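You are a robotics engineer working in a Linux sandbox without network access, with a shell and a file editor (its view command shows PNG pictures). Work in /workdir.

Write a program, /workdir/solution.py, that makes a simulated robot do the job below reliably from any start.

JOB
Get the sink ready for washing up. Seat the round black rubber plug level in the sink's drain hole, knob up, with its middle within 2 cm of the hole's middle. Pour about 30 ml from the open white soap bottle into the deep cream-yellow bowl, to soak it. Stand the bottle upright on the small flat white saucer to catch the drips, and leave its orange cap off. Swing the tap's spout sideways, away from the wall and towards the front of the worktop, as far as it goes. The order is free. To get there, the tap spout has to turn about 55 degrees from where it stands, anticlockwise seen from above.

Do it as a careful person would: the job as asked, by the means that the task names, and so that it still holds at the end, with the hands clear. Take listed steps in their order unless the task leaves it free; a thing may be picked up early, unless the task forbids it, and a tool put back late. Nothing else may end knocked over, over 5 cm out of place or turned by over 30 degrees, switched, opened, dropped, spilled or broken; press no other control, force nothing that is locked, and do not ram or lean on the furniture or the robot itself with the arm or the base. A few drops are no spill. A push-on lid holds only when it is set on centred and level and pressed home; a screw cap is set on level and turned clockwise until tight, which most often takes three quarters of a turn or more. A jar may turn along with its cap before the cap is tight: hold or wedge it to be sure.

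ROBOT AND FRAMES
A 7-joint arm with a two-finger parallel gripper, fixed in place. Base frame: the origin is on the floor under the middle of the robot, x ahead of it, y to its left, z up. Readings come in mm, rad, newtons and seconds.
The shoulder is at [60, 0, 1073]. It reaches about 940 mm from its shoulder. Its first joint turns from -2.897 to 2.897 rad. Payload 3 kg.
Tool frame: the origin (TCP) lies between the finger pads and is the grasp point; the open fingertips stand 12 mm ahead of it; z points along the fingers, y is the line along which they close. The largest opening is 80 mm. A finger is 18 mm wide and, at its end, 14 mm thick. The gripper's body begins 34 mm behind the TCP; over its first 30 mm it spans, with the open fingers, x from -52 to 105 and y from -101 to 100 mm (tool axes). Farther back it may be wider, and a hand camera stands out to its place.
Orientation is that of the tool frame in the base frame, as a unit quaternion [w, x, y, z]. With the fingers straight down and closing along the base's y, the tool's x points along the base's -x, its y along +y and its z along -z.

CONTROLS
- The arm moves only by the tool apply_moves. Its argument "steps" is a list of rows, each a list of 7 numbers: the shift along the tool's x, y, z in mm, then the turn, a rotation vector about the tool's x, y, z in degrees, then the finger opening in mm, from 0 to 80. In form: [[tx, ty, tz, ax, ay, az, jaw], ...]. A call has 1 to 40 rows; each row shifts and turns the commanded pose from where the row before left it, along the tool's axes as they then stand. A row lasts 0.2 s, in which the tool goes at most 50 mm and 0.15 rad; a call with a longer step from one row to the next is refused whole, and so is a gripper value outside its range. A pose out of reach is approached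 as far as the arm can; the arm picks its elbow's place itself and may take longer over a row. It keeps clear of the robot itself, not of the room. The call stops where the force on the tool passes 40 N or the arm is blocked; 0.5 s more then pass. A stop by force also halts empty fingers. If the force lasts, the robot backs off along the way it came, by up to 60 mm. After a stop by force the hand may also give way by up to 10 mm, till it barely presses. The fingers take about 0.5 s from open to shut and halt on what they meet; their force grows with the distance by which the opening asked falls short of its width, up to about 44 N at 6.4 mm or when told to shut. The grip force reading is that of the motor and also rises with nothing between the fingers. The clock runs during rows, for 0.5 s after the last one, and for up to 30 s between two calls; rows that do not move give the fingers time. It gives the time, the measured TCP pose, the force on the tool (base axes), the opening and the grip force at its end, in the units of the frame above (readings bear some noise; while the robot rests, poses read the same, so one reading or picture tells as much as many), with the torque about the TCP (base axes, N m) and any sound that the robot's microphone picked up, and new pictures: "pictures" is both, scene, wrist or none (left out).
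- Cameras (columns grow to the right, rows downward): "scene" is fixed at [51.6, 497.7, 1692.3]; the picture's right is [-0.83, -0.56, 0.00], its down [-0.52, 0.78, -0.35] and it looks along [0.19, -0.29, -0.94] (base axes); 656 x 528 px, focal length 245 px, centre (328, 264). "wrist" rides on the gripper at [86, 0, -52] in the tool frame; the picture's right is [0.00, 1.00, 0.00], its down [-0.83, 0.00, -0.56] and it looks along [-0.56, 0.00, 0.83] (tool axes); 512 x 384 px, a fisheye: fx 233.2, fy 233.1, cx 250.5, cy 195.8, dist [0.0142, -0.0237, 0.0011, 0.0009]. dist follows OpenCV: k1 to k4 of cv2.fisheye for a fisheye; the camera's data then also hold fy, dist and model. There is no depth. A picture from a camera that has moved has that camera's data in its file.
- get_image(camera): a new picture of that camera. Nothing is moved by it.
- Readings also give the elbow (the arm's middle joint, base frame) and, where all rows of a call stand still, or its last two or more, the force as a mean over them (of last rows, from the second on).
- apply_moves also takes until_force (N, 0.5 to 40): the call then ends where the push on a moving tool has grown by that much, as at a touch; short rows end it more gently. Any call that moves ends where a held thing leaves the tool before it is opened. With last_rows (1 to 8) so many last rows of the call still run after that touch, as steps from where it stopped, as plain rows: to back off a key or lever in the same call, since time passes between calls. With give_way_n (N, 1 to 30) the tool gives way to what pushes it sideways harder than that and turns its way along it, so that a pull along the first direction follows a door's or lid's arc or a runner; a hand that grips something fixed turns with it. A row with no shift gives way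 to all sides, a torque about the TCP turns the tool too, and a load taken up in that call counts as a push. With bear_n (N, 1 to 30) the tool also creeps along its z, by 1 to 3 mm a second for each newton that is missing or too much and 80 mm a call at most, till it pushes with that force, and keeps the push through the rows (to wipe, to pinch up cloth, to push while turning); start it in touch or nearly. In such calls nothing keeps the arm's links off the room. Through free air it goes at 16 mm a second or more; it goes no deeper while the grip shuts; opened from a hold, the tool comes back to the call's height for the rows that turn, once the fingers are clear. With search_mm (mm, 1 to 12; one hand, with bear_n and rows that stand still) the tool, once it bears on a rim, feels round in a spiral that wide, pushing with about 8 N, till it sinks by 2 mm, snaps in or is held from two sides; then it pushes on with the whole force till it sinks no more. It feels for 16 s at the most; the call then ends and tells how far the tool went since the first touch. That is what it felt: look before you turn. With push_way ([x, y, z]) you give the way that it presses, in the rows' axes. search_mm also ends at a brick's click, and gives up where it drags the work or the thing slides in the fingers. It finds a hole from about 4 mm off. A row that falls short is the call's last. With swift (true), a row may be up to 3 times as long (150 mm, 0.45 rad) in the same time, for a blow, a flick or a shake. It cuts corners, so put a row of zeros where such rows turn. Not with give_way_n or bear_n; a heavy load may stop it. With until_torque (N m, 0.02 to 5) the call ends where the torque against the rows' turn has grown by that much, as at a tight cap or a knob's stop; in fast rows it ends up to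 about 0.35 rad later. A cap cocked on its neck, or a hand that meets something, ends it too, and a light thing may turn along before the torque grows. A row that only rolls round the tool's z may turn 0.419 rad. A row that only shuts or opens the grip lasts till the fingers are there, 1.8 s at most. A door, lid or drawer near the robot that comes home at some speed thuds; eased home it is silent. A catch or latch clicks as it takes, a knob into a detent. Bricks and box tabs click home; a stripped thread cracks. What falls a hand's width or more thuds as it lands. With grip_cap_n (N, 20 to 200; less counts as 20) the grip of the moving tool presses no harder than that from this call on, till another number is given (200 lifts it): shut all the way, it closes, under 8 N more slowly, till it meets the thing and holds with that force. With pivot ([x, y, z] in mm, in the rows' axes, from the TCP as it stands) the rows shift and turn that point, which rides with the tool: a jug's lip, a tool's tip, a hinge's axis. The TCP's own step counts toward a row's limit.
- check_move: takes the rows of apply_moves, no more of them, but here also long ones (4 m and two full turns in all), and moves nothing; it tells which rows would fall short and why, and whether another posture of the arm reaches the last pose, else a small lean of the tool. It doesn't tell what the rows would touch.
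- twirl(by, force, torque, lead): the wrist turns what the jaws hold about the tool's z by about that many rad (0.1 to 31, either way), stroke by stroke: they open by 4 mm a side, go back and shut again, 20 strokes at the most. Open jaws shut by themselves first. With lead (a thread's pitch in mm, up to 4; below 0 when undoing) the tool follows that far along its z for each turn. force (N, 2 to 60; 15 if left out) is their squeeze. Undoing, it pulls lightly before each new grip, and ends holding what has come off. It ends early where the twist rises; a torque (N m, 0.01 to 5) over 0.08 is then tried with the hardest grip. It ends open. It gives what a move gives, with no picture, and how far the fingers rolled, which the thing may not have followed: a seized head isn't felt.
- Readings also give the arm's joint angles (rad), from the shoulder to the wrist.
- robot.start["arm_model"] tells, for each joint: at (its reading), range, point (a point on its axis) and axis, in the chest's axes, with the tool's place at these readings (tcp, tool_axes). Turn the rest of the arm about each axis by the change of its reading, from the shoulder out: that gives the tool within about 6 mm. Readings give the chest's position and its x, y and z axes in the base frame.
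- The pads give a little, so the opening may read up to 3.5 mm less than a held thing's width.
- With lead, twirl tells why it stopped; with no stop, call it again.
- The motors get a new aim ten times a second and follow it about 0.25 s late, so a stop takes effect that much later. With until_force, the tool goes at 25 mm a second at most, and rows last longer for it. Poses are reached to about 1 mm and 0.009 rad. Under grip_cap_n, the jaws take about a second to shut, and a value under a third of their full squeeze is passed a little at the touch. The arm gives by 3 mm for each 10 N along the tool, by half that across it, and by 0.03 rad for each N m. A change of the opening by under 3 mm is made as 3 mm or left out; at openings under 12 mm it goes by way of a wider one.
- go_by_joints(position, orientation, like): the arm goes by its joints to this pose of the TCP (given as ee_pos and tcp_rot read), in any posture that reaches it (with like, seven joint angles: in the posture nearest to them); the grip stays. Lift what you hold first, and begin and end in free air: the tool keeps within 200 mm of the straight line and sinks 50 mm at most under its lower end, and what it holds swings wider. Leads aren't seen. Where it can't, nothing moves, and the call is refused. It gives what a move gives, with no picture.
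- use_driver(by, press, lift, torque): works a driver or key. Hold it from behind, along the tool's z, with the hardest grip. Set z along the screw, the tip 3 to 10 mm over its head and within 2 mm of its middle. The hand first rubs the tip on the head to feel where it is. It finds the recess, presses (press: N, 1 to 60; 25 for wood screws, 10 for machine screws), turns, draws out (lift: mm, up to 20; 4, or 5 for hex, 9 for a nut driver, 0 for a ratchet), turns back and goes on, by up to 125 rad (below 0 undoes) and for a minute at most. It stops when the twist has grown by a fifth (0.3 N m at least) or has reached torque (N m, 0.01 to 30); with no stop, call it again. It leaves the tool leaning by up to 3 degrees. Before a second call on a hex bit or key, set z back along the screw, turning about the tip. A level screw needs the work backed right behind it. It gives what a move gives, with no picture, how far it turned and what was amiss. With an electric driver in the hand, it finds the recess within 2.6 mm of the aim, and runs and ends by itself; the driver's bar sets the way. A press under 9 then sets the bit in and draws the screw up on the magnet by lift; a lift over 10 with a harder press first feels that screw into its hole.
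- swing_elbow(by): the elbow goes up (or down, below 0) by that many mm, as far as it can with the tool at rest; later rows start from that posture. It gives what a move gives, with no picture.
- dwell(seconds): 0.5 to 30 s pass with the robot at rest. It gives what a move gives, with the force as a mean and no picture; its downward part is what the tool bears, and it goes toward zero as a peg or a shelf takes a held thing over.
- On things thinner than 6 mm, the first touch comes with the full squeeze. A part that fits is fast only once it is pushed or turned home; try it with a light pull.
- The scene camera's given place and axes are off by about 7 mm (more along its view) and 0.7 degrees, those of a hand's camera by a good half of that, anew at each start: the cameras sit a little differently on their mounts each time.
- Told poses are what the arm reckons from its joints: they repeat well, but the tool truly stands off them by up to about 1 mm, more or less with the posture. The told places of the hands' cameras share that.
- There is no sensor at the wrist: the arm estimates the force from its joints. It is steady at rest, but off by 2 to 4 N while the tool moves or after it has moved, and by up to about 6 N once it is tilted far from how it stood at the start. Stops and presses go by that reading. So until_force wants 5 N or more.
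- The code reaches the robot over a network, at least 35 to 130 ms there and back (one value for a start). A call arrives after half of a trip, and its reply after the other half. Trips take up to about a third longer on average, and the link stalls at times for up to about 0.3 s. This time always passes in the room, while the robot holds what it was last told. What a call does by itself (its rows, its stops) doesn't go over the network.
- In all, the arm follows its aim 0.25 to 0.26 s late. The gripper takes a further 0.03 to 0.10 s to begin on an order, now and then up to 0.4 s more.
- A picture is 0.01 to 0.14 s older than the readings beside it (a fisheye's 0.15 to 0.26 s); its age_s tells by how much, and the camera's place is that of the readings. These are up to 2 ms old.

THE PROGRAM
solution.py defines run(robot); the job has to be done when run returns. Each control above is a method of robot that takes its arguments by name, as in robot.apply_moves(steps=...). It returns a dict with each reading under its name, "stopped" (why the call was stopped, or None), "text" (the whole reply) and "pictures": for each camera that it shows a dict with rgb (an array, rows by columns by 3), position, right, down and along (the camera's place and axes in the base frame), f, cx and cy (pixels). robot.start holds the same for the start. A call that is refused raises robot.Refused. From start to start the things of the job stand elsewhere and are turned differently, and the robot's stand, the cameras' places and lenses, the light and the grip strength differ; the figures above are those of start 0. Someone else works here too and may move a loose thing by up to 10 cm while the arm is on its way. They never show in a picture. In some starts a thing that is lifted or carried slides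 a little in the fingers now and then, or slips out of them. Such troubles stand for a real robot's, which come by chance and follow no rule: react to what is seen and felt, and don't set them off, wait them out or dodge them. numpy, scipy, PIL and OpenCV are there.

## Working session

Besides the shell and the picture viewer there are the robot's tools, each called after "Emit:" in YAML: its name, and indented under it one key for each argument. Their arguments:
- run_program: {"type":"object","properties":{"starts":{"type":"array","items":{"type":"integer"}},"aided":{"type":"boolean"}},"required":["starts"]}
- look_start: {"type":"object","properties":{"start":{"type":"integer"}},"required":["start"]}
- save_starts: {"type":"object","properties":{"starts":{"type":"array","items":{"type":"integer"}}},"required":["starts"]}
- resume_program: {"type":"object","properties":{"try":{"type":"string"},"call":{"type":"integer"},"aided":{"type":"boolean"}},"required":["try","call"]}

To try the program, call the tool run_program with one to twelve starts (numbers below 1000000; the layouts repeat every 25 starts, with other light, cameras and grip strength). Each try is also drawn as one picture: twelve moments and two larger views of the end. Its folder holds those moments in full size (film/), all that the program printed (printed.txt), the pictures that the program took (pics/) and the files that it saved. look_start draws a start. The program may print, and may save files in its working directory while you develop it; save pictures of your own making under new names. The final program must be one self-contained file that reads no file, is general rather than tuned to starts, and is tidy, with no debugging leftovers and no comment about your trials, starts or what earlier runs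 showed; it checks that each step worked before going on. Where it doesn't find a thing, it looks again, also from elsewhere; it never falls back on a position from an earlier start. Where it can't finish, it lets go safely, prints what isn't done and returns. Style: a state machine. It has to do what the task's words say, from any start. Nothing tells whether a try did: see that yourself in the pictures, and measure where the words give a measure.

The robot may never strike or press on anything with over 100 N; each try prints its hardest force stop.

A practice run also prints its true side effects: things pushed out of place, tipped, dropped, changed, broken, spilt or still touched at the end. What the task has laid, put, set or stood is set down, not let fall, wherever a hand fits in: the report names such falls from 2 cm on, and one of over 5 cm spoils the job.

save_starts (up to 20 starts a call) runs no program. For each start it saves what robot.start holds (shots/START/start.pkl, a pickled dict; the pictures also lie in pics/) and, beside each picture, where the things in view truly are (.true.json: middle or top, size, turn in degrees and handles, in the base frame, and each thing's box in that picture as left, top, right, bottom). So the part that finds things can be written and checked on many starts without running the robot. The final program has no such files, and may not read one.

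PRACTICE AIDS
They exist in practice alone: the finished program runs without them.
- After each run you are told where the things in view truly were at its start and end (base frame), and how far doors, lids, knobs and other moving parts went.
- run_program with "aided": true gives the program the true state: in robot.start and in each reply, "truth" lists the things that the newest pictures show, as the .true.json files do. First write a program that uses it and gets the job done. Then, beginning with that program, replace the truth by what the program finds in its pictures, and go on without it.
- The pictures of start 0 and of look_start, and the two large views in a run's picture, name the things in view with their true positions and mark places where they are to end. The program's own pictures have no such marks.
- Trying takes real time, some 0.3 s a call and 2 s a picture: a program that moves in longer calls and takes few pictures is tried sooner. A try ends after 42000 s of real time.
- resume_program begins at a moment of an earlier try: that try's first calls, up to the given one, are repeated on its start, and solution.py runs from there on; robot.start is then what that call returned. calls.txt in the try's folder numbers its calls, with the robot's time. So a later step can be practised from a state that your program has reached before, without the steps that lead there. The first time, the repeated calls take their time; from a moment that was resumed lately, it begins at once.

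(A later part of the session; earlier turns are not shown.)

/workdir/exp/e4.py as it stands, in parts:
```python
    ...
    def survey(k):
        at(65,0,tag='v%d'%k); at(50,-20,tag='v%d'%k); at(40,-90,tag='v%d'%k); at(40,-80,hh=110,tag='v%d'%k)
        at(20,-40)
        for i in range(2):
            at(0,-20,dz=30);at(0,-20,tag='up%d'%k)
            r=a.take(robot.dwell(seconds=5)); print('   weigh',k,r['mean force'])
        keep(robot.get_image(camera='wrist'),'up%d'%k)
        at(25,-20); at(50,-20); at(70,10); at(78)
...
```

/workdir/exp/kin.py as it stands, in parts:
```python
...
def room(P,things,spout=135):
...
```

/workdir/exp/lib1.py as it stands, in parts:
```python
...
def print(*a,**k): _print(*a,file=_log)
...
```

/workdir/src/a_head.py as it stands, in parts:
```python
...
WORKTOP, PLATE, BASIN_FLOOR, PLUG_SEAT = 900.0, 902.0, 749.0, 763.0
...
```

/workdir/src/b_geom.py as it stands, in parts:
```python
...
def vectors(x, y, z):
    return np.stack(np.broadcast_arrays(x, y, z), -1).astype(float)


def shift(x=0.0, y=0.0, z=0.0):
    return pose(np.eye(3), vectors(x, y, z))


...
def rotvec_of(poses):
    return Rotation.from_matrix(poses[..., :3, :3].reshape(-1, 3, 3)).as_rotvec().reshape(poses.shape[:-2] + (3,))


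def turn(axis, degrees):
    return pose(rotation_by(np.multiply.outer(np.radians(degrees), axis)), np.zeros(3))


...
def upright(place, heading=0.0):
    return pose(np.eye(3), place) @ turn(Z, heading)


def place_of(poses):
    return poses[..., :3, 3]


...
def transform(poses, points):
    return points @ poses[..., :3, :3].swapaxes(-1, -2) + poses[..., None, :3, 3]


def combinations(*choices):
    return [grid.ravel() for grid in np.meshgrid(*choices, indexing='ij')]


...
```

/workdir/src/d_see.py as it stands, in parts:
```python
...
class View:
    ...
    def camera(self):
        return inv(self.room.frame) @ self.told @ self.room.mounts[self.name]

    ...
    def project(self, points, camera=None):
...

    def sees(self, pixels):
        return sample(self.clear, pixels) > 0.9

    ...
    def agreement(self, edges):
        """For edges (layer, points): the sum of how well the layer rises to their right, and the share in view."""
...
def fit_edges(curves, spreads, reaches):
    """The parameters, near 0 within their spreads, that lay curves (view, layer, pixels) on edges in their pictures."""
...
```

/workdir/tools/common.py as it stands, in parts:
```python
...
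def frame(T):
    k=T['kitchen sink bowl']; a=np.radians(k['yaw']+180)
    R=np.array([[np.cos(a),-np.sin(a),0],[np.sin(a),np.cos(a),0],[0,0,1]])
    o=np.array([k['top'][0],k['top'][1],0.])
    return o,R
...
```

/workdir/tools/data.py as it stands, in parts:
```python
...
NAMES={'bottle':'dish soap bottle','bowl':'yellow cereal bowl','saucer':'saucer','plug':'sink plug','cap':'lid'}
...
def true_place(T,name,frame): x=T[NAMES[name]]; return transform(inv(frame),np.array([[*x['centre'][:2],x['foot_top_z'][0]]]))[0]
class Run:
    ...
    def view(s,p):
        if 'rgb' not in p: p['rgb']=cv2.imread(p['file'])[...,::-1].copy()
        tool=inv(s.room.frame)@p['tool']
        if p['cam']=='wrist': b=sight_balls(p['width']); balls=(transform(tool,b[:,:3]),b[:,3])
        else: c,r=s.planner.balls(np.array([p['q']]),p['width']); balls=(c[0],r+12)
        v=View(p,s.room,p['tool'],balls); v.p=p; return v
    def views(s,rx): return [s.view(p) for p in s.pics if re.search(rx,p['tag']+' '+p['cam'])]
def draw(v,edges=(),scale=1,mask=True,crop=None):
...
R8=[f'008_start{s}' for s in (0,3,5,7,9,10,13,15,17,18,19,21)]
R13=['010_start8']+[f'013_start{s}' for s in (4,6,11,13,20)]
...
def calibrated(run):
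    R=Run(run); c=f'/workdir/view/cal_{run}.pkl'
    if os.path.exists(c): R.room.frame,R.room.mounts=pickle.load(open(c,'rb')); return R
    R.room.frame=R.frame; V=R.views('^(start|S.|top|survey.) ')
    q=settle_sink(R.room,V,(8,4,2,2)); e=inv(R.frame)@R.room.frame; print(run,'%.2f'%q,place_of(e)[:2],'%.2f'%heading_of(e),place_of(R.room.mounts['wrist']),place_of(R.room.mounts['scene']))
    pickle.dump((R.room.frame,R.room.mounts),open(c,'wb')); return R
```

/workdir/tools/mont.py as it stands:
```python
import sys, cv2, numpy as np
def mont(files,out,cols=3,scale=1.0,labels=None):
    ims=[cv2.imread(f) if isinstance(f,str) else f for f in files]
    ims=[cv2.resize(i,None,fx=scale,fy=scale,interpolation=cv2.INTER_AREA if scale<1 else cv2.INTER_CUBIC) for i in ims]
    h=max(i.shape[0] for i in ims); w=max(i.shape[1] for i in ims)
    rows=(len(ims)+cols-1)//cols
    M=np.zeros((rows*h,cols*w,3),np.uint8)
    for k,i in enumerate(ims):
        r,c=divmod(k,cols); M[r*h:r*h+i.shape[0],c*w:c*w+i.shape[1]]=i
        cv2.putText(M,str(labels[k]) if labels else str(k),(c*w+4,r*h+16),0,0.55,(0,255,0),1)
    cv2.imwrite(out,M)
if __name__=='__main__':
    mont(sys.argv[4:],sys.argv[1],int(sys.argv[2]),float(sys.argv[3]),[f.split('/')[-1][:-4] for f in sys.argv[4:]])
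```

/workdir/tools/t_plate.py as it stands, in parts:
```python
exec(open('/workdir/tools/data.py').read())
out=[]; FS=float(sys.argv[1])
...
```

View /workdir/view/a.png

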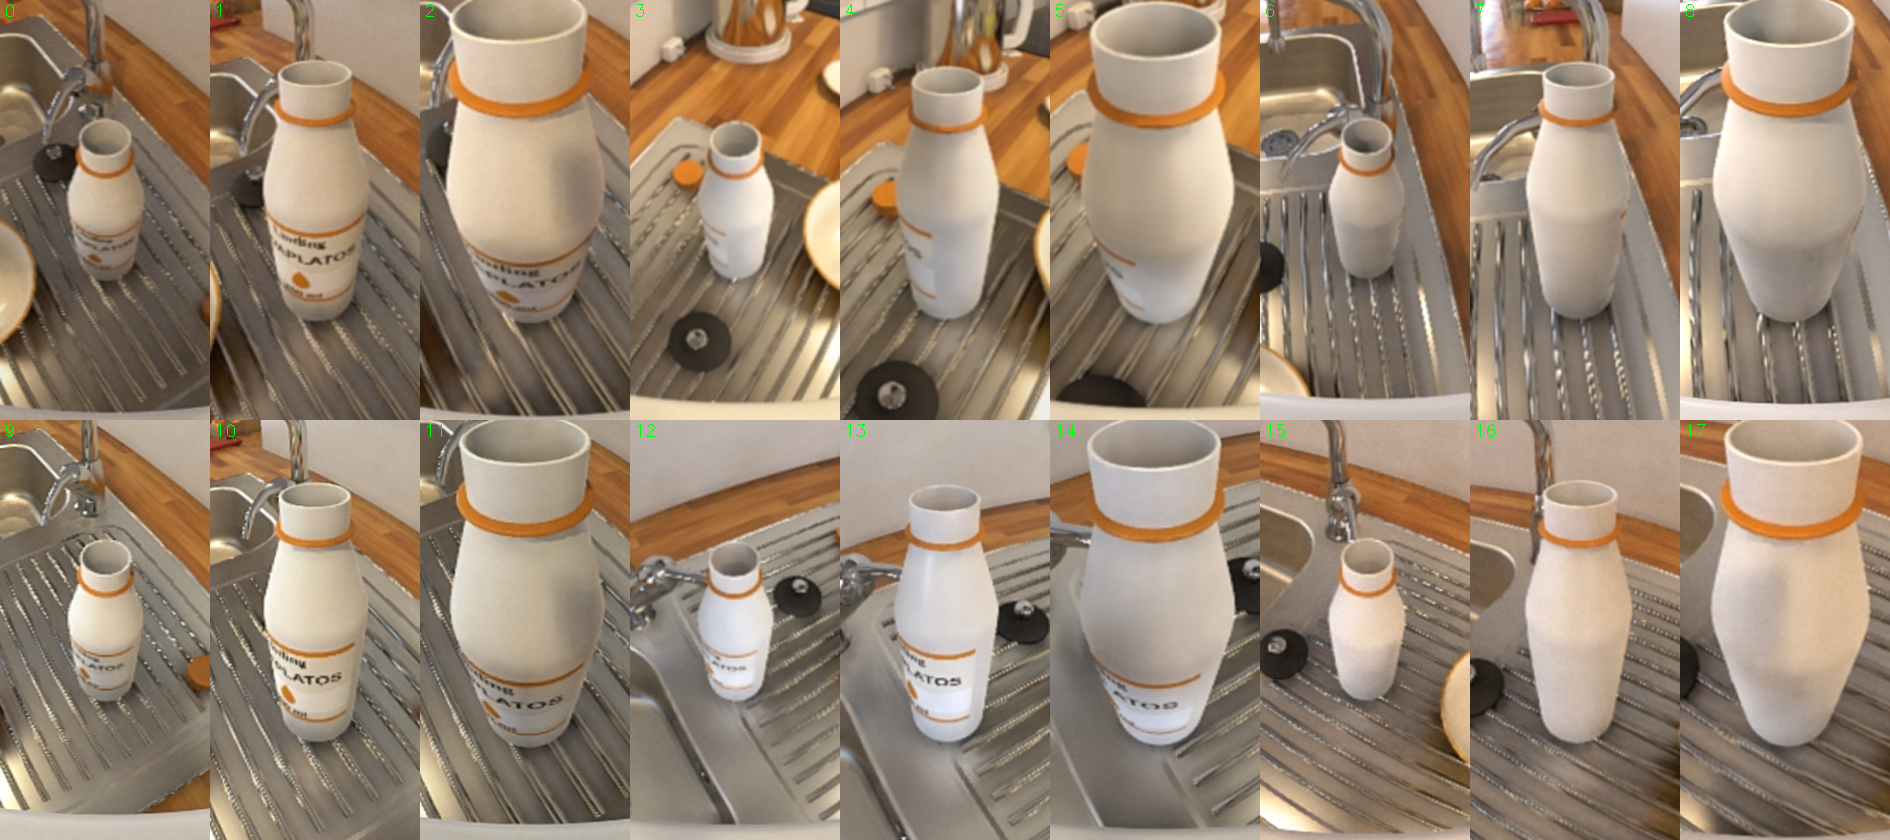

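```bash
cd /workdir && cat >> src/d_see.py <<'EOF'


# ---------------------------------------------------------------------------------------------- finding things

# Arcs (layer, radius, height, from, to, points), in degrees anticlockwise from the side that faces the camera.
# The layer rises outwards across an anticlockwise arc and inwards across a clockwise one.
ARCS = {'bottle': [('warm', 14.0, 168.0, -75, 75, 10), ('warm', 16.5, 165.0, 85, -85, 12), ('light', 13.0, 188.0, -170, 170, 12)],
        'bowl': [('warm', 67.0, 59.0, -175, 175, 36)],
        'saucer': [('warm', 61.0, 24.0, -175, 175, 36)],
        'plug': [('light', 32.0, 1.0, -84, 84, 14), ('light', 32.0, 5.0, 96, 264, 14)],
        'cap': [('warm', 19.0, 0.0, 80, -80, 8), ('warm', 19.0, 16.0, 260, 100, 8)],
        'drain': [('light', 22.5, 0.0, -175, 175, 24), ('light', 17.5, 0.0, 175, -175, 24), ('light', 39.0, 0.0, -175, 175, 24)]}
BOTTLE_FLANKS = [((30.0, 12.0), (30.0, 105.0)), ((28.0, 122.0), (16.5, 158.0))]


def edges_of(name, poses, view):
    """The edges (layer, points) that a thing shows in a view, for each of its poses."""
    x, y, z = np.moveaxis(transform(inv(poses), place_of(view.camera)[None]), -1, 0)

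    def points(radius, height, degrees):
        angle = np.arctan2(y, x) + np.radians(degrees)
        return transform(poses, vectors(radius * np.cos(angle), radius * np.sin(angle), height))

    edges = [(layer, points(radius, height, np.linspace(*span))) for layer, radius, height, *span in ARCS[name]]
    for low, high in BOTTLE_FLANKS if name == 'bottle' else []:
        (radius, height), slope = np.linspace(low, high, 6).T, (high[0] - low[0]) / (high[1] - low[1])
        aside = np.degrees(np.arccos(np.clip((radius + slope * (z - height)) / (np.hypot(x, y) + 1e-6), -1, 1)))
        edges += [('light', points(radius, height, -aside)), ('light', points(radius, height, aside)[..., ::-1, :])]
    return edges
EOF
cat > tools/t_arcs.py <<'EOF'
exec(open('/workdir/tools/data.py').read())
name,rx=sys.argv[1:3]; base=list(ARCS[name]); out=[]; ims=[]; F0=np.array(BOTTLE_FLANKS)
for run in (R13 if len(sys.argv)>3 else R8+R13):
    R=calibrated(run); V=[v for v in R.views(rx) if name=='drain' or NAMES[name] in v.p['T']]
    if not V: continue
    def put(b):
        ARCS[name]=[(l,r+b[6+2*i],h+b[7+2*i],*s) for i,(l,r,h,*s) in enumerate(base)]
        for i in range(2): BOTTLE_FLANKS[i]=F0[i]+np.c_[b[2+2*i:4+2*i],[0,0]]
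    def E(v,b): return edges_of(name,shift(*b[:2],0)@upright(BASIN_FLOOR*Z if name=='drain' else true_place(v.p['T'],name,R.room.frame)),v)
    def curves(b): put(b); return [(v,l,v.project(p)) for v in V for l,p in E(v,b)]
    b=fit_edges(curves,np.r_[3,3,[3]*4,[5,5]*len(base)],(4,3,2)); put(b)
    row=np.r_[b[:2],np.array([a[1:3] for a in ARCS[name]]).ravel(),np.array(BOTTLE_FLANKS)[...,0].ravel() if name=='bottle' else []]; out.append(row)
    ag=[v.agreement(E(v,b)) for v in V]
    print(run,row,np.array([100*t/(s+.01) for t,s in ag if s>.5]).round())
    ims+=[draw(v,E(v,b),3,False,300) for v in V[-2:]]
print(np.median(out,0),np.std(out,0)); mont(ims[-12:],'view/a.png',6,1)
EOF
python tools/t_arcs.py bottle 'bottle near[012] wrist|survey2' 1; cp view/a.png view/b1.png; python tools/t_arcs.py plug '^(plug near[0123]|survey.) wrist' 1; cp view/a.png view/b2.png; python tools/t_arcs.py drain '^(plug key[12]|survey0) wrist' 1; cp view/a.png view/b3.png; for n in bowl saucer cap; do python tools/t_arcs.py $n '^(S.|top|survey.|bottle near0) wrist' | tail -7; done; python -c "
import cv2,numpy as np; cv2.imwrite('view/a.png',np.vstack([cv2.imread('view/b%d.png'%i)[-600:] for i in (1,2,3)]))"
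```

```text
010_start8 [  0.9  -0.   16.2 171.7  18.7 170.1  14.3 187.3  30.5  30.5  30.4  19.3] [71. 78. 83. 86.]
013_start4 [ -1.5   0.3  16.2 171.1  18.6 171.   14.1 189.1  30.1  30.1  30.4  19.4] [42. 59. 25. 12. 78. 45. 65.]
013_start6 [  2.    1.3  16.2 171.3  18.9 170.   14.4 186.9  30.4  30.4  30.2  19.2] [71. 81. 80. 83.]
013_start11 [  0.4  -1.3  16.  171.8  18.5 170.3  14.3 187.4  30.3  30.3  30.4  19.3] [83. 86. 84. 87.]
013_start13 [ -0.   -1.3  16.  169.8  18.7 168.5  14.3 185.8  30.2  30.5  30.2  18.7] [68. 87. 86. 86.]
013_start20 [  1.4  -1.2  16.1 169.9  18.4 168.4  14.2 185.9  30.4  30.4  30.5  18.7] [80. 58. 83. 65. 92. 92. 82.]
[  0.7  -0.6  16.1 171.2  18.7 170.1  14.3 187.1  30.4  30.4  30.4  19.2] [1.1 1.  0.1 0.8 0.2 0.9 0.1 1.1 0.1 0.1 0.1 0.3]
010_start8 [-0.6  0.1 31.4  2.  31.1  5.3] [83. 87. 86. 94. 91. 97. 97. 86. 97. 88. 86. 57. 27.]
013_start4 [-0.7 -0.6 31.   1.5 31.1  5.2] [89. 82. 95. 94. 93. 79. 54.]
013_start6 [ 1.9  0.6 31.2  0.9 31.1  5.1] [92. 84. 96. 92. 92. 72. 28.]
013_start11 [ 0.3 -0.2 31.5  2.3 30.9  6. ] [96. 77. 97. 97. 97. 84. 77.]
013_start13 [-1.2  0.4 31.5  1.5 31.7  4. ] [85. 85. 92. 92. 95. 82. 49.]
013_start20 [ 1.5  1.1 31.8  2.  30.8  5.4] [97. 82. 96. 94. 93. 79. 73.]
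[-0.2  0.2 31.5  1.8 31.1  5.2] [1.2 0.5 0.3 0.4 0.3 0.6]
010_start8 [ 1.4  0.5 22.7  0.1 19.   0.3 41.7  0.6] [49. 80. 76.]
013_start4 [ 1.4  1.2 22.7 -0.5 19.  -0.5 41.5  0.4] [31. 78. 76.]
013_start6 [ 1.1 -0.2 22.5  0.  18.9  0.3 41.5  0.5] [39. 79. 78.]
013_start11 [ 1.5  0.4 22.6 -0.1 19.1  0.1 41.7  0.6] [39. 80. 76.]
013_start13 [ 0.7  0.8 22.7 -1.1 19.1 -0.9 41.6 -0.3] [40. 78. 75.]
013_start20 [ 0.8  0.5 22.5  1.  19.   1.2 41.5  1.3] [34. 80. 79.]
[ 1.2  0.5 22.6 -0.  19.   0.2 41.6  0.5] [0.3 0.4 0.1 0.7 0.1 0.7 0.1 0.5]
010_start8 [ 1.  -0.3 66.1 56.2] [92. 80. 84. 92.]
013_start4 [ 0.7 -1.3 66.7 58.7] [93. 63. 47. 74.]
013_start6 [ 2.2  1.5 66.3 57.3] [89. 76. 94.]
013_start11 [-0.7 -0.1 66.2 58.2] [94. 85. 68. 83.]
013_start13 [ 2.1  0.  65.9 56.4] [88. 82. 83. 92.]
013_start20 [ 2.4  0.  66.1 57.2] [87. 78. 94. 93.]
[ 0.9  0.  66.3 57.1] [1.  0.7 0.3 0.9]
010_start8 [ 1.2  1.1 62.9 20.3] [97. 97. 97.]
013_start4 [-0.3  0.2 63.1 21.2] [97. 97. 97.]
013_start6 [ 1.7  2.5 62.8 20.3] [96. 97.]
013_start11 [-1.3  0.7 62.4 21.5] [98.]
013_start13 [ 1.   1.  62.9 19.7] [97. 90. 96. 97.]
013_start20 [-0.1  0.9 62.7 19.6] [97. 97. 97.]
[ 0.5  0.9 63.  19.8] [1.  0.8 0.3 0.8]
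010_start8 [-0.1  0.5 17.9  0.7 18.2 13.8] [97. 97.]
013_start4 [-0.1 -0.9 17.7  1.4 18.5 13.2] [96. 97. 96.]
013_start6 [ 1.   2.2 18.1  2.5 18.3 14. ] [94. 97.]
013_start11 [ 0.1 -0.8 17.3 -1.8 18.8 12.9] [97. 94. 96.]
013_start13 [-0.2  0.2 17.9  0.2 18.5 13.1] [97. 97. 96.]
013_start20 [ 1.   0.8 18.7  1.8 19.  12.8] [96. 96. 96. 94.]
[-0.1  0.5 18.2  0.5 18.5 12.9] [0.5 0.8 0.4 1.1 0.5 1. ]
```

View /workdir/view/a.png

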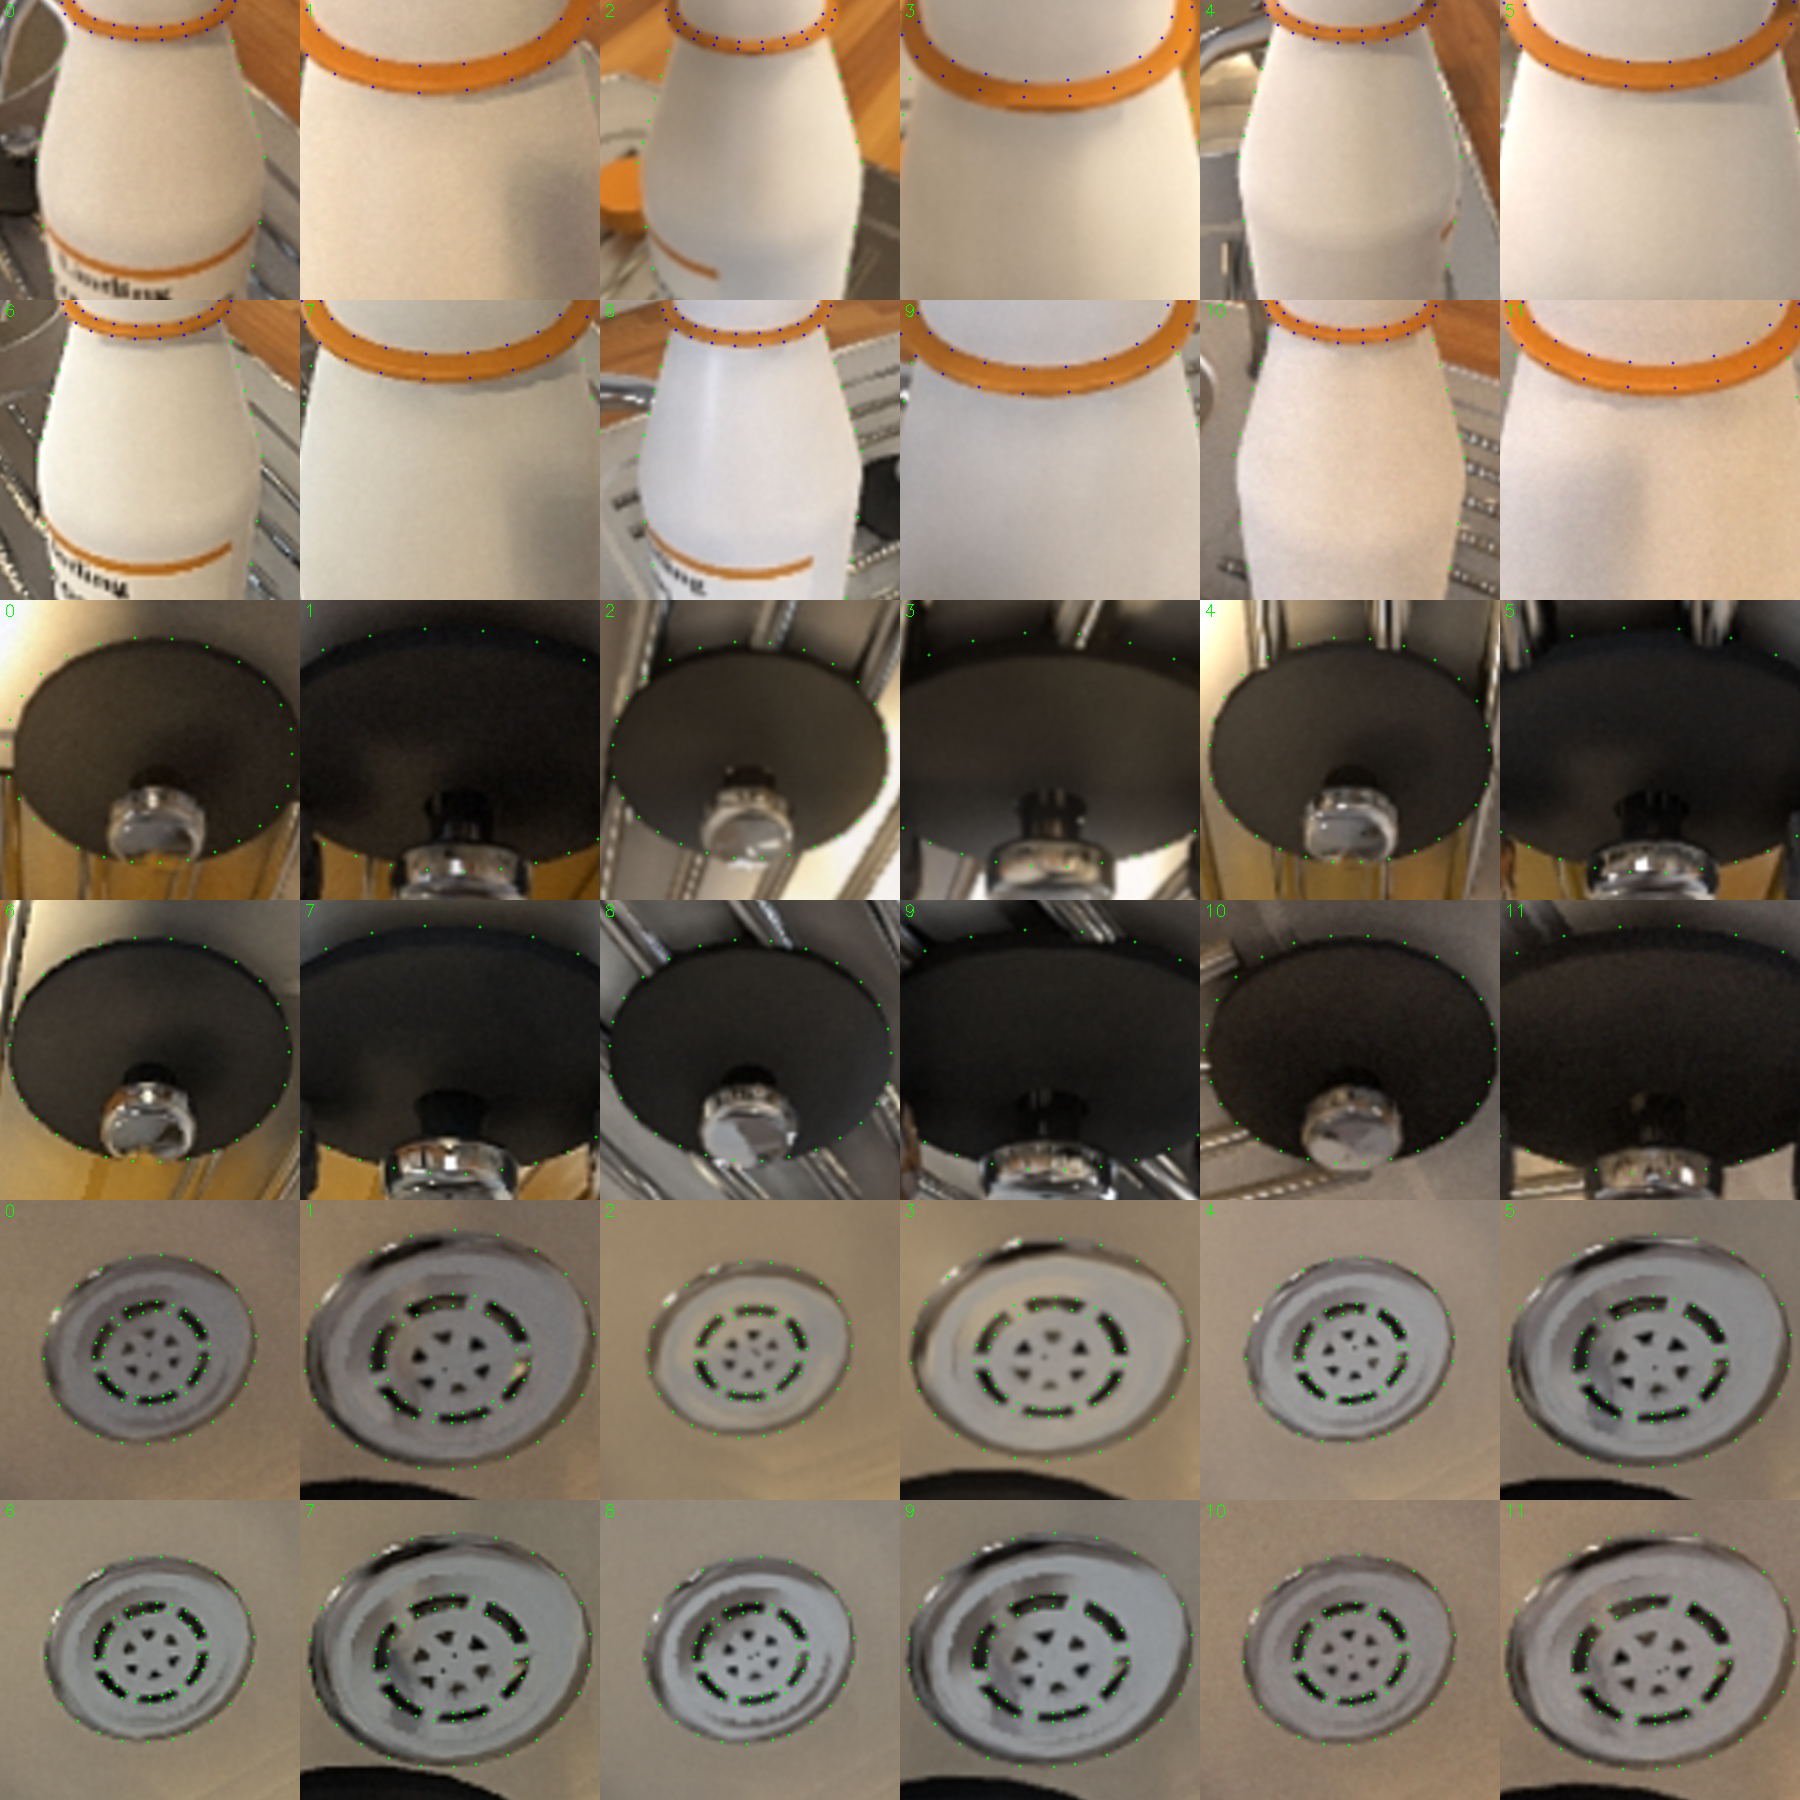

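```bash
cd /workdir && python - <<'EOF'
s=open('src/d_see.py').read()
a=s.index("ARCS = {"); b=s.index("def edges_of")
s=s[:a]+'''ARCS = {'bottle': [('warm', 16.1, 171.5, -75, 75, 10), ('warm', 18.7, 170.2, 85, -85, 12),
                   ('light', 14.3, 187.5, -170, 170, 12)],
        'bowl': [('warm', 66.3, 57.3, -175, 175, 36)],
        'saucer': [('warm', 63.0, 20.0, -175, 175, 36)],
        'plug': [('light', 31.5, 1.8, -84, 84, 14), ('light', 31.2, 5.2, 96, 264, 14)],
        'cap': [('warm', 18.2, 0.5, 80, -80, 8), ('warm', 18.5, 13.0, 260, 100, 8)],
        'drain': [('light', 22.6, 0.0, -175, 175, 24), ('light', 19.0, 0.0, 175, -175, 24),
                  ('light', 41.6, 0.5, -175, 175, 24)]}
BOTTLE_FLANKS = [((30.3, 12.0), (30.3, 105.0)), ((30.3, 122.0), (19.2, 158.0))]


'''+s[b:]
s+='''

def likeness(name, poses, views):
    """How well the views show a thing at each pose, from about 0 to 1."""
    total, seen = np.sum([view.agreement(edges_of(name, poses, view)) for view in views], 0)
    return total / (seen + 0.2 * np.sqrt(len(views)))


def search(name, views, low, high, step=3.0):
    """The place between two corners where the views show an upright thing best, and how well they do."""
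    places = vectors(*combinations(*[np.arange(a, b + 0.1, step) for a, b in zip(low, high)]))
    scores = np.concatenate([likeness(name, upright(part), views)
                             for part in np.array_split(places, len(places) // 4000 + 1)])
    best = upright(places[scores.argmax()])
    best = refine(name, views, lambda values: best @ shift(*values), [4, 4])
    return place_of(best), likeness(name, best, views)


def refine(name, views, pose_at, spreads, reaches=(4, 2)):
    """The pose, of those that pose_at gives for small parameters, that lays a thing's edges on the pictures."""
    def curves(values):
        return [(view, layer, view.project(points))
                for view in views for layer, points in edges_of(name, pose_at(values), view)]

    return pose_at(fit_edges(curves, np.array(spreads, float), reaches))
'''
open('src/d_see.py','w').write(s)
EOF
cat > tools/t_find.py <<'EOF'
exec(open('/workdir/tools/data.py').read())
for run in R8+R13:
    R=calibrated(run); V=R.views('^(S.|survey.) wrist'); T=V[-1].p['T']; line=run[4:]; t=time.time()
    for name in NAMES:
        z=WORKTOP if name=='saucer' else PLATE
        P=vectors(*combinations(np.arange(-230,250,3.),np.arange(-1020,-150,3.),[z]))
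        S=np.concatenate([likeness(name,upright(p),V) for p in np.array_split(P,12)]); b=P[S.argmax()]; second=S[norm(P-b,axis=1)>25].max()
        p,q=search(name,V,b,b); e=(p-true_place(T,name,R.room.frame))[:2] if NAMES[name] in T else p[:2]-(142,-502)
        line+=' | %s %.2f/%.2f %s'%(name,q,second,e)
    print(line,'%.0fs'%(time.time()-t),flush=True)
EOF
python tools/t_find.py
```

```text
start0 | bottle 0.58/0.30 [0.5 0.4] | bowl 0.74/0.35 [-0.   0.9] | saucer 0.88/0.36 [-0.4  1.4] | plug 0.85/0.56 [-1.   0.5] | cap 0.73/0.61 [-0.5  1.1] 4s
start3 | bottle 0.50/0.28 [0.1 0.7] | bowl 0.69/0.41 [1.1 0.1] | saucer 0.78/0.49 [1.7 1.1] | plug 0.81/0.53 [-0.1 -0.1] | cap 0.79/0.58 [1. 1.] 4s
start5 | bottle 0.54/0.31 [ 0.7 -0.2] | bowl 0.76/0.38 [ 0.6 -0.7] | saucer 0.86/0.45 [-0.5  0.9] | plug 0.84/0.55 [-0.2  0. ] | cap 0.88/0.63 [-0.6 -0.4] 4s
start7 | bottle 0.53/0.30 [0.8 1.4] | bowl 0.82/0.34 [ 0.5 -0. ] | saucer 0.88/0.43 [0.2 0.5] | plug 0.85/0.60 [0.1 0.4] | cap 0.88/0.60 [-0.7  0.6] 4s
start9 | bottle 0.64/0.34 [ 0.6 -0.6] | bowl 0.76/0.38 [ 1. -1.] | saucer 0.86/0.41 [ 1.3 -0.8] | plug 0.86/0.57 [ 0.6 -0.9] | cap 0.86/0.57 [ 1.1 -1. ] 4s
start10 | bottle 0.63/0.29 [-0.4  0.7] | bowl 0.76/0.29 [1.1 0.7] | saucer 0.86/0.43 [1.3 2. ] | plug 0.81/0.56 [-0.1  0. ] | cap 0.88/0.59 [0.1 1.2] 4s
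start13 | bottle 0.61/0.28 [0.7 0.7] | bowl 0.75/0.31 [1.7 0.6] | saucer 0.86/0.44 [0.5 1.2] | plug 0.81/0.56 [0.  0.3] | cap 0.88/0.59 [-0.6  0.8] 4s
start15 | bottle 0.61/0.30 [-0.1  0.4] | bowl 0.85/0.33 [-0.5 -0.2] | saucer 0.84/0.47 [0.3 0.2] | plug 0.85/0.57 [-1.4 -0.6] | cap 0.79/0.56 [-0.3  0.5] 4s
start17 | bottle 0.62/0.30 [0.9 1.4] | bowl 0.77/0.44 [2.2 1.2] | saucer 0.86/0.43 [3.4 1.8] | plug 0.83/0.56 [0.  1.1] | cap 0.88/0.63 [1.7 1.7] 4s
start18 | bottle 0.51/0.32 [1.4 0.8] | bowl 0.69/0.41 [2.  1.1] | saucer 0.83/0.44 [-0.   0.9] | plug 0.77/0.52 [0.6 0.6] | cap 0.57/0.56 [0.1 1. ] 4s
start19 | bottle 0.50/0.28 [-1.2  0.1] | bowl 0.66/0.44 [ 0.6 -1.2] | saucer 0.84/0.43 [-0.7  1.4] | plug 0.77/0.52 [-1.9 -0.4] | cap 0.62/0.55 [ 101.5 -349.5] 4s
start21 | bottle 0.63/0.31 [0.1 1.2] | bowl 0.81/0.40 [-0.2  0.1] | saucer 0.85/0.40 [-0.2  1.9] | plug 0.83/0.53 [-0.3  0.8] | cap 0.87/0.58 [-1.5  1.3] 4s
start8 | bottle 0.60/0.36 [0.6 0.4] | bowl 0.73/0.27 [0.6 0. ] | saucer 0.88/0.39 [1.2 1. ] | plug 0.79/0.53 [ 0.4 -0.1] | cap 0.86/0.50 [0.2 0.1] 4s
start4 | bottle 0.55/0.35 [-0.  -1.2] | bowl 0.69/0.36 [ 0.9 -1.2] | saucer 0.85/0.40 [-0.1 -0.2] | plug 0.81/0.51 [-0.2 -1.3] | cap 0.87/0.52 [-0.7 -0.7] 4s
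start6 | bottle 0.63/0.42 [1.  1.2] | bowl 0.79/0.37 [2.2 1.5] | saucer 0.81/0.40 [2.  2.5] | plug 0.83/0.53 [0.4 1.5] | cap 0.86/0.52 [1.5 1.9] 4s
start11 | bottle 0.62/0.38 [-0.1 -1.2] | bowl 0.76/0.34 [-0.6 -0.2] | saucer 0.73/0.37 [-0.9 -0.6] | plug 0.84/0.53 [-1.4 -0. ] | cap 0.65/0.50 [ 0.6 -1.2] 4s
start13 | bottle 0.62/0.31 [ 0.9 -0.3] | bowl 0.70/0.26 [2.1 0.2] | saucer 0.84/0.39 [0.9 1. ] | plug 0.78/0.52 [ 0.3 -0.4] | cap 0.88/0.47 [-0.1  0.2] 4s
start20 | bottle 0.60/0.32 [ 0.9 -1.2] | bowl 0.78/0.30 [2.3 0.1] | saucer 0.86/0.40 [-0.1  1.1] | plug 0.84/0.55 [-0.  0.] | cap 0.86/0.55 [1.  0.2] 4s
```

```bash
cd /workdir
python - <<'EOF'
s=open('/workdir/src/d_see.py').read()
s=s.replace('''    def sees(self, pixels):''','''    def hide(self, points):
        """Leaves out what lies behind a convex thing."""
        cover = np.zeros_like(self.clear)
        cv2.fillConvexPoly(cover, cv2.convexHull(self.project(points).reshape(-1, 2).astype(np.int32)), 1)
        self.clear = self.clear * (1 - cv2.dilate(cover, np.ones((7, 7))))

    def sees(self, pixels):''')
s+='''

def circle(radius, height=0.0, count=48):
    angle = np.linspace(0, 2 * np.pi, count, endpoint=False)
    return vectors(radius * np.cos(angle), radius * np.sin(angle), height)


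def held_grip(name, view, grip):
    """How a thing sits in the fingers, where it may have slid and pivoted from a grip, and how well that is seen."""
    tool = inv(view.room.frame) @ view.tool

    def pose_at(slide, across, pivot):
        return tool @ turn(Y, pivot) @ inv(grip) @ shift(x=across, z=slide)

    slides, pivots = combinations(np.arange(-14, 6.1, 0.5), np.arange(-16, 16.1, 0.33))
    scores = likeness(name, pose_at(slides, 0, pivots), [view]) - 0.004 * np.abs(slides) - 0.002 * np.abs(pivots)
    slide, pivot = slides[scores.argmax()], pivots[scores.argmax()]
    best = refine(name, [view], lambda v: pose_at(slide + v[0], v[1], pivot + v[2]) @ shift(y=v[3]),
                  [3, 0.5, 3, 1], (10, 5, 3))
    return inv(best) @ tool, likeness(name, best, [view])
'''
open('/workdir/src/d_see.py','w').write(s)
EOF
cat > tools/t_held.py <<'EOF'
exec(open('/workdir/tools/data.py').read())
ims=[]
for run in R13:
    R=calibrated(run); V=[v for v in R.views('(bottle (closed|lifted|above|down)|pour (0|30|48|8[1-9])|back 62).* wrist') if 'grip' in v.p and v.p['grip'][2,3]<110]
    V=V[:5]+V[5:-4:6]+V[-4:]; print(run)
    for k,v in enumerate(V):
        G=v.p['grip']; t=time.time(); g,q=held_grip('bottle',v,G); d=G@inv(g)
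        print('   %-14s %.2f'%(v.p['tag'],q),'foot',place_of(d),'lip',transform(d,np.array([[0,0,188.]]))[0],'piv %.1f'%np.degrees(rotvec_of(d)[1]),'w',v.p['width'],'%.1fs'%(time.time()-t))
        if k in (0,len(V)-6): ims.append(draw(v,edges_of('bottle',inv(R.room.frame)@v.tool@inv(g),v),2,False)[100:700,200:800])
mont(ims,'view/a.png',4,0.8)
EOF
python tools/t_held.py | awk 'NR<30 || NR%3==0'
```

```text
010_start8
   bottle closed  0.37 foot [-0.1 -0.8 -0.8] lip [  0.1  -0.8 187.2] piv 0.1 w 57.5 0.1s
   bottle lifted  0.39 foot [-0.3 -0.9 -1. ] lip [  0.1  -0.9 187. ] piv 0.1 w 57.5 0.1s
   pour 0         0.40 foot [ 0.3 -0.8 -1.2] lip [ -0.1  -0.8 186.8] piv -0.1 w 57.5 0.1s
   pour 30        0.42 foot [ 0.1 -0.8 -0.6] lip [  0.   -0.8 187.4] piv -0.0 w 57.5 0.1s
   pour 0         0.21 foot [ 1.2 -0.2  3.4] lip [ -0.8  -0.2 191.4] piv -0.6 w 57.4 0.2s
   pour 30        0.42 foot [ 0.1 -0.8 -0.6] lip [  0.   -0.8 187.4] piv -0.0 w 57.5 0.1s
   pour 0         0.21 foot [ 1.2 -0.2  3.4] lip [ -0.8  -0.2 191.4] piv -0.6 w 57.4 0.1s
   bottle above   0.03 foot [19.5  0.3 -1.1] lip [-15.1   0.3 183.6] piv -10.6 w 57.4 0.2s
   bottle down    0.40 foot [ 0.  -0.9 -0.9] lip [ -0.   -0.9 187.1] piv -0.0 w 57.4 0.1s
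013_start4
   bottle closed  0.10 foot [ 2.6 -0.7  3.3] lip [ -2.2  -0.7 191.2] piv -1.5 w 57.0 0.2s
   bottle lifted  0.44 foot [ 2.9 -1.5 -1.9] lip [ -1.5  -1.5 186.1] piv -1.3 w 57.0 0.2s
   pour 0         0.43 foot [ 3.  -1.8 -1.7] lip [ -1.5  -1.8 186.2] piv -1.4 w 57.0 0.2s
   pour 30.0      0.38 foot [ 3.  -1.6 -1.4] lip [ -1.4  -1.6 186.5] piv -1.3 w 57.0 0.1s
   pour 48.0      0.38 foot [ 3.  -1.5 -1.2] lip [ -1.6  -1.5 186.7] piv -1.4 w 57.0 0.2s
   pour 81.0      0.28 foot [  0.7  -0.6 -11.8] lip [ -0.4  -0.6 176.2] piv -0.3 w 57.0 0.1s
   pour 87.0      0.29 foot [ 0.7  0.2 -9.8] lip [ -0.3   0.2 178.2] piv -0.3 w 57.0 0.2s
   pour 88.5      0.28 foot [ 0.9 -0.2 -9.7] lip [ -0.6  -0.2 178.3] piv -0.4 w 57.0 0.2s
   back 62.0      0.22 foot [ 2.5 -0.5  1.4] lip [ -2.1  -0.5 189.4] piv -1.4 w 57.0 0.2s
   pour 0.0       0.38 foot [ 3.6 -1.8 -1.3] lip [ -2.   -1.8 186.6] piv -1.7 w 57.0 0.1s
   bottle above   0.40 foot [ 0.8 -1.  -1.6] lip [ -0.2  -1.  186.4] piv -0.3 w 56.5 0.1s
   bottle down    0.21 foot [ 2.1 -0.2  5.6] lip [ -1.9  -0.2 193.6] piv -1.2 w 56.5 0.2s
013_start6
   bottle closed  0.27 foot [-0.8 -1.2 -3.6] lip [  0.6  -1.2 184.4] piv 0.4 w 56.9 0.1s
   bottle lifted  0.27 foot [-1.5 -1.2 -4.3] lip [  1.   -1.2 183.7] piv 0.8 w 56.9 0.2s
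   pour 0         0.22 foot [-1.6 -0.4 -9.8] lip [  1.4  -0.4 178.2] piv 0.9 w 56.9 0.2s
   pour 30.0      0.29 foot [-2.1 -0.5 -8.1] lip [  1.6  -0.5 179.8] piv 1.1 w 56.9 0.1s
   pour 48.0      0.26 foot [-3.2 -0.3 -9.3] lip [  2.3  -0.3 178.6] piv 1.7 w 56.9 0.2s
   pour 81.0      0.23 foot [-1.2 -1.  -4.4] lip [  0.7  -1.  183.6] piv 0.6 w 56.9 0.2s
   pour 89.0      0.24 foot [-0.9 -0.8 -3.7] lip [  0.5  -0.8 184.3] piv 0.4 w 56.9 0.1s
   bottle above   0.21 foot [-1.  -1.2 -4.1] lip [  0.7  -1.2 183.9] piv 0.5 w 56.5 0.1s
   bottle closed  0.22 foot [-0.2 -0.9 -4.9] lip [  0.3  -0.9 183.1] piv 0.2 w 56.9 0.2s
   pour 30.0      0.20 foot [ -3.5  -0.9 -12. ] lip [  2.4  -0.9 175.9] piv 1.8 w 56.9 0.2s
   pour 83.5      0.46 foot [ 0.9 -1.8 -0.8] lip [ -0.8  -1.8 187.2] piv -0.5 w 56.9 0.2s
   back 62.0      0.20 foot [-0.2 -0.7 -6. ] lip [  0.3  -0.7 182. ] piv 0.2 w 56.9 0.2s
   bottle down    0.17 foot [-0.7 -0.3 -6.5] lip [  0.4  -0.3 181.5] piv 0.3 w 56.9 0.2s
   bottle lifted  0.46 foot [ 0.5 -1.8 -1.3] lip [ -0.3  -1.8 186.7] piv -0.2 w 57.2 0.2s
   pour 48.0      0.26 foot [-4.7 -0.3 -7.6] lip [  3.3  -0.3 180.3] piv 2.4 w 56.2 0.2s
   pour 85.0      0.22 foot [-4.  -0.3 -7.3] lip [  2.9  -0.3 180.6] piv 2.1 w 56.2 0.2s
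   pour 0.0       0.20 foot [-3.7 -0.5 -6.8] lip [  2.7  -0.5 181.1] piv 1.9 w 56.2 0.2s
013_start20
   pour 0         0.15 foot [15.4  0.5  0.2] lip [-12.5   0.5 186.1] piv -8.5 w 58.3 0.2s
   pour 81.0      0.21 foot [-0.5  0.3 -6.6] lip [  0.6   0.3 181.4] piv 0.3 w 58.3 0.2s
   pour 87.5      0.18 foot [-0.5  0.1 -7.5] lip [  0.8   0.1 180.5] piv 0.4 w 58.0 0.2s
   bottle above   0.19 foot [-0.5 -0.3 -7. ] lip [  0.2  -0.3 181. ] piv 0.2 w 58.0 0.2s
```

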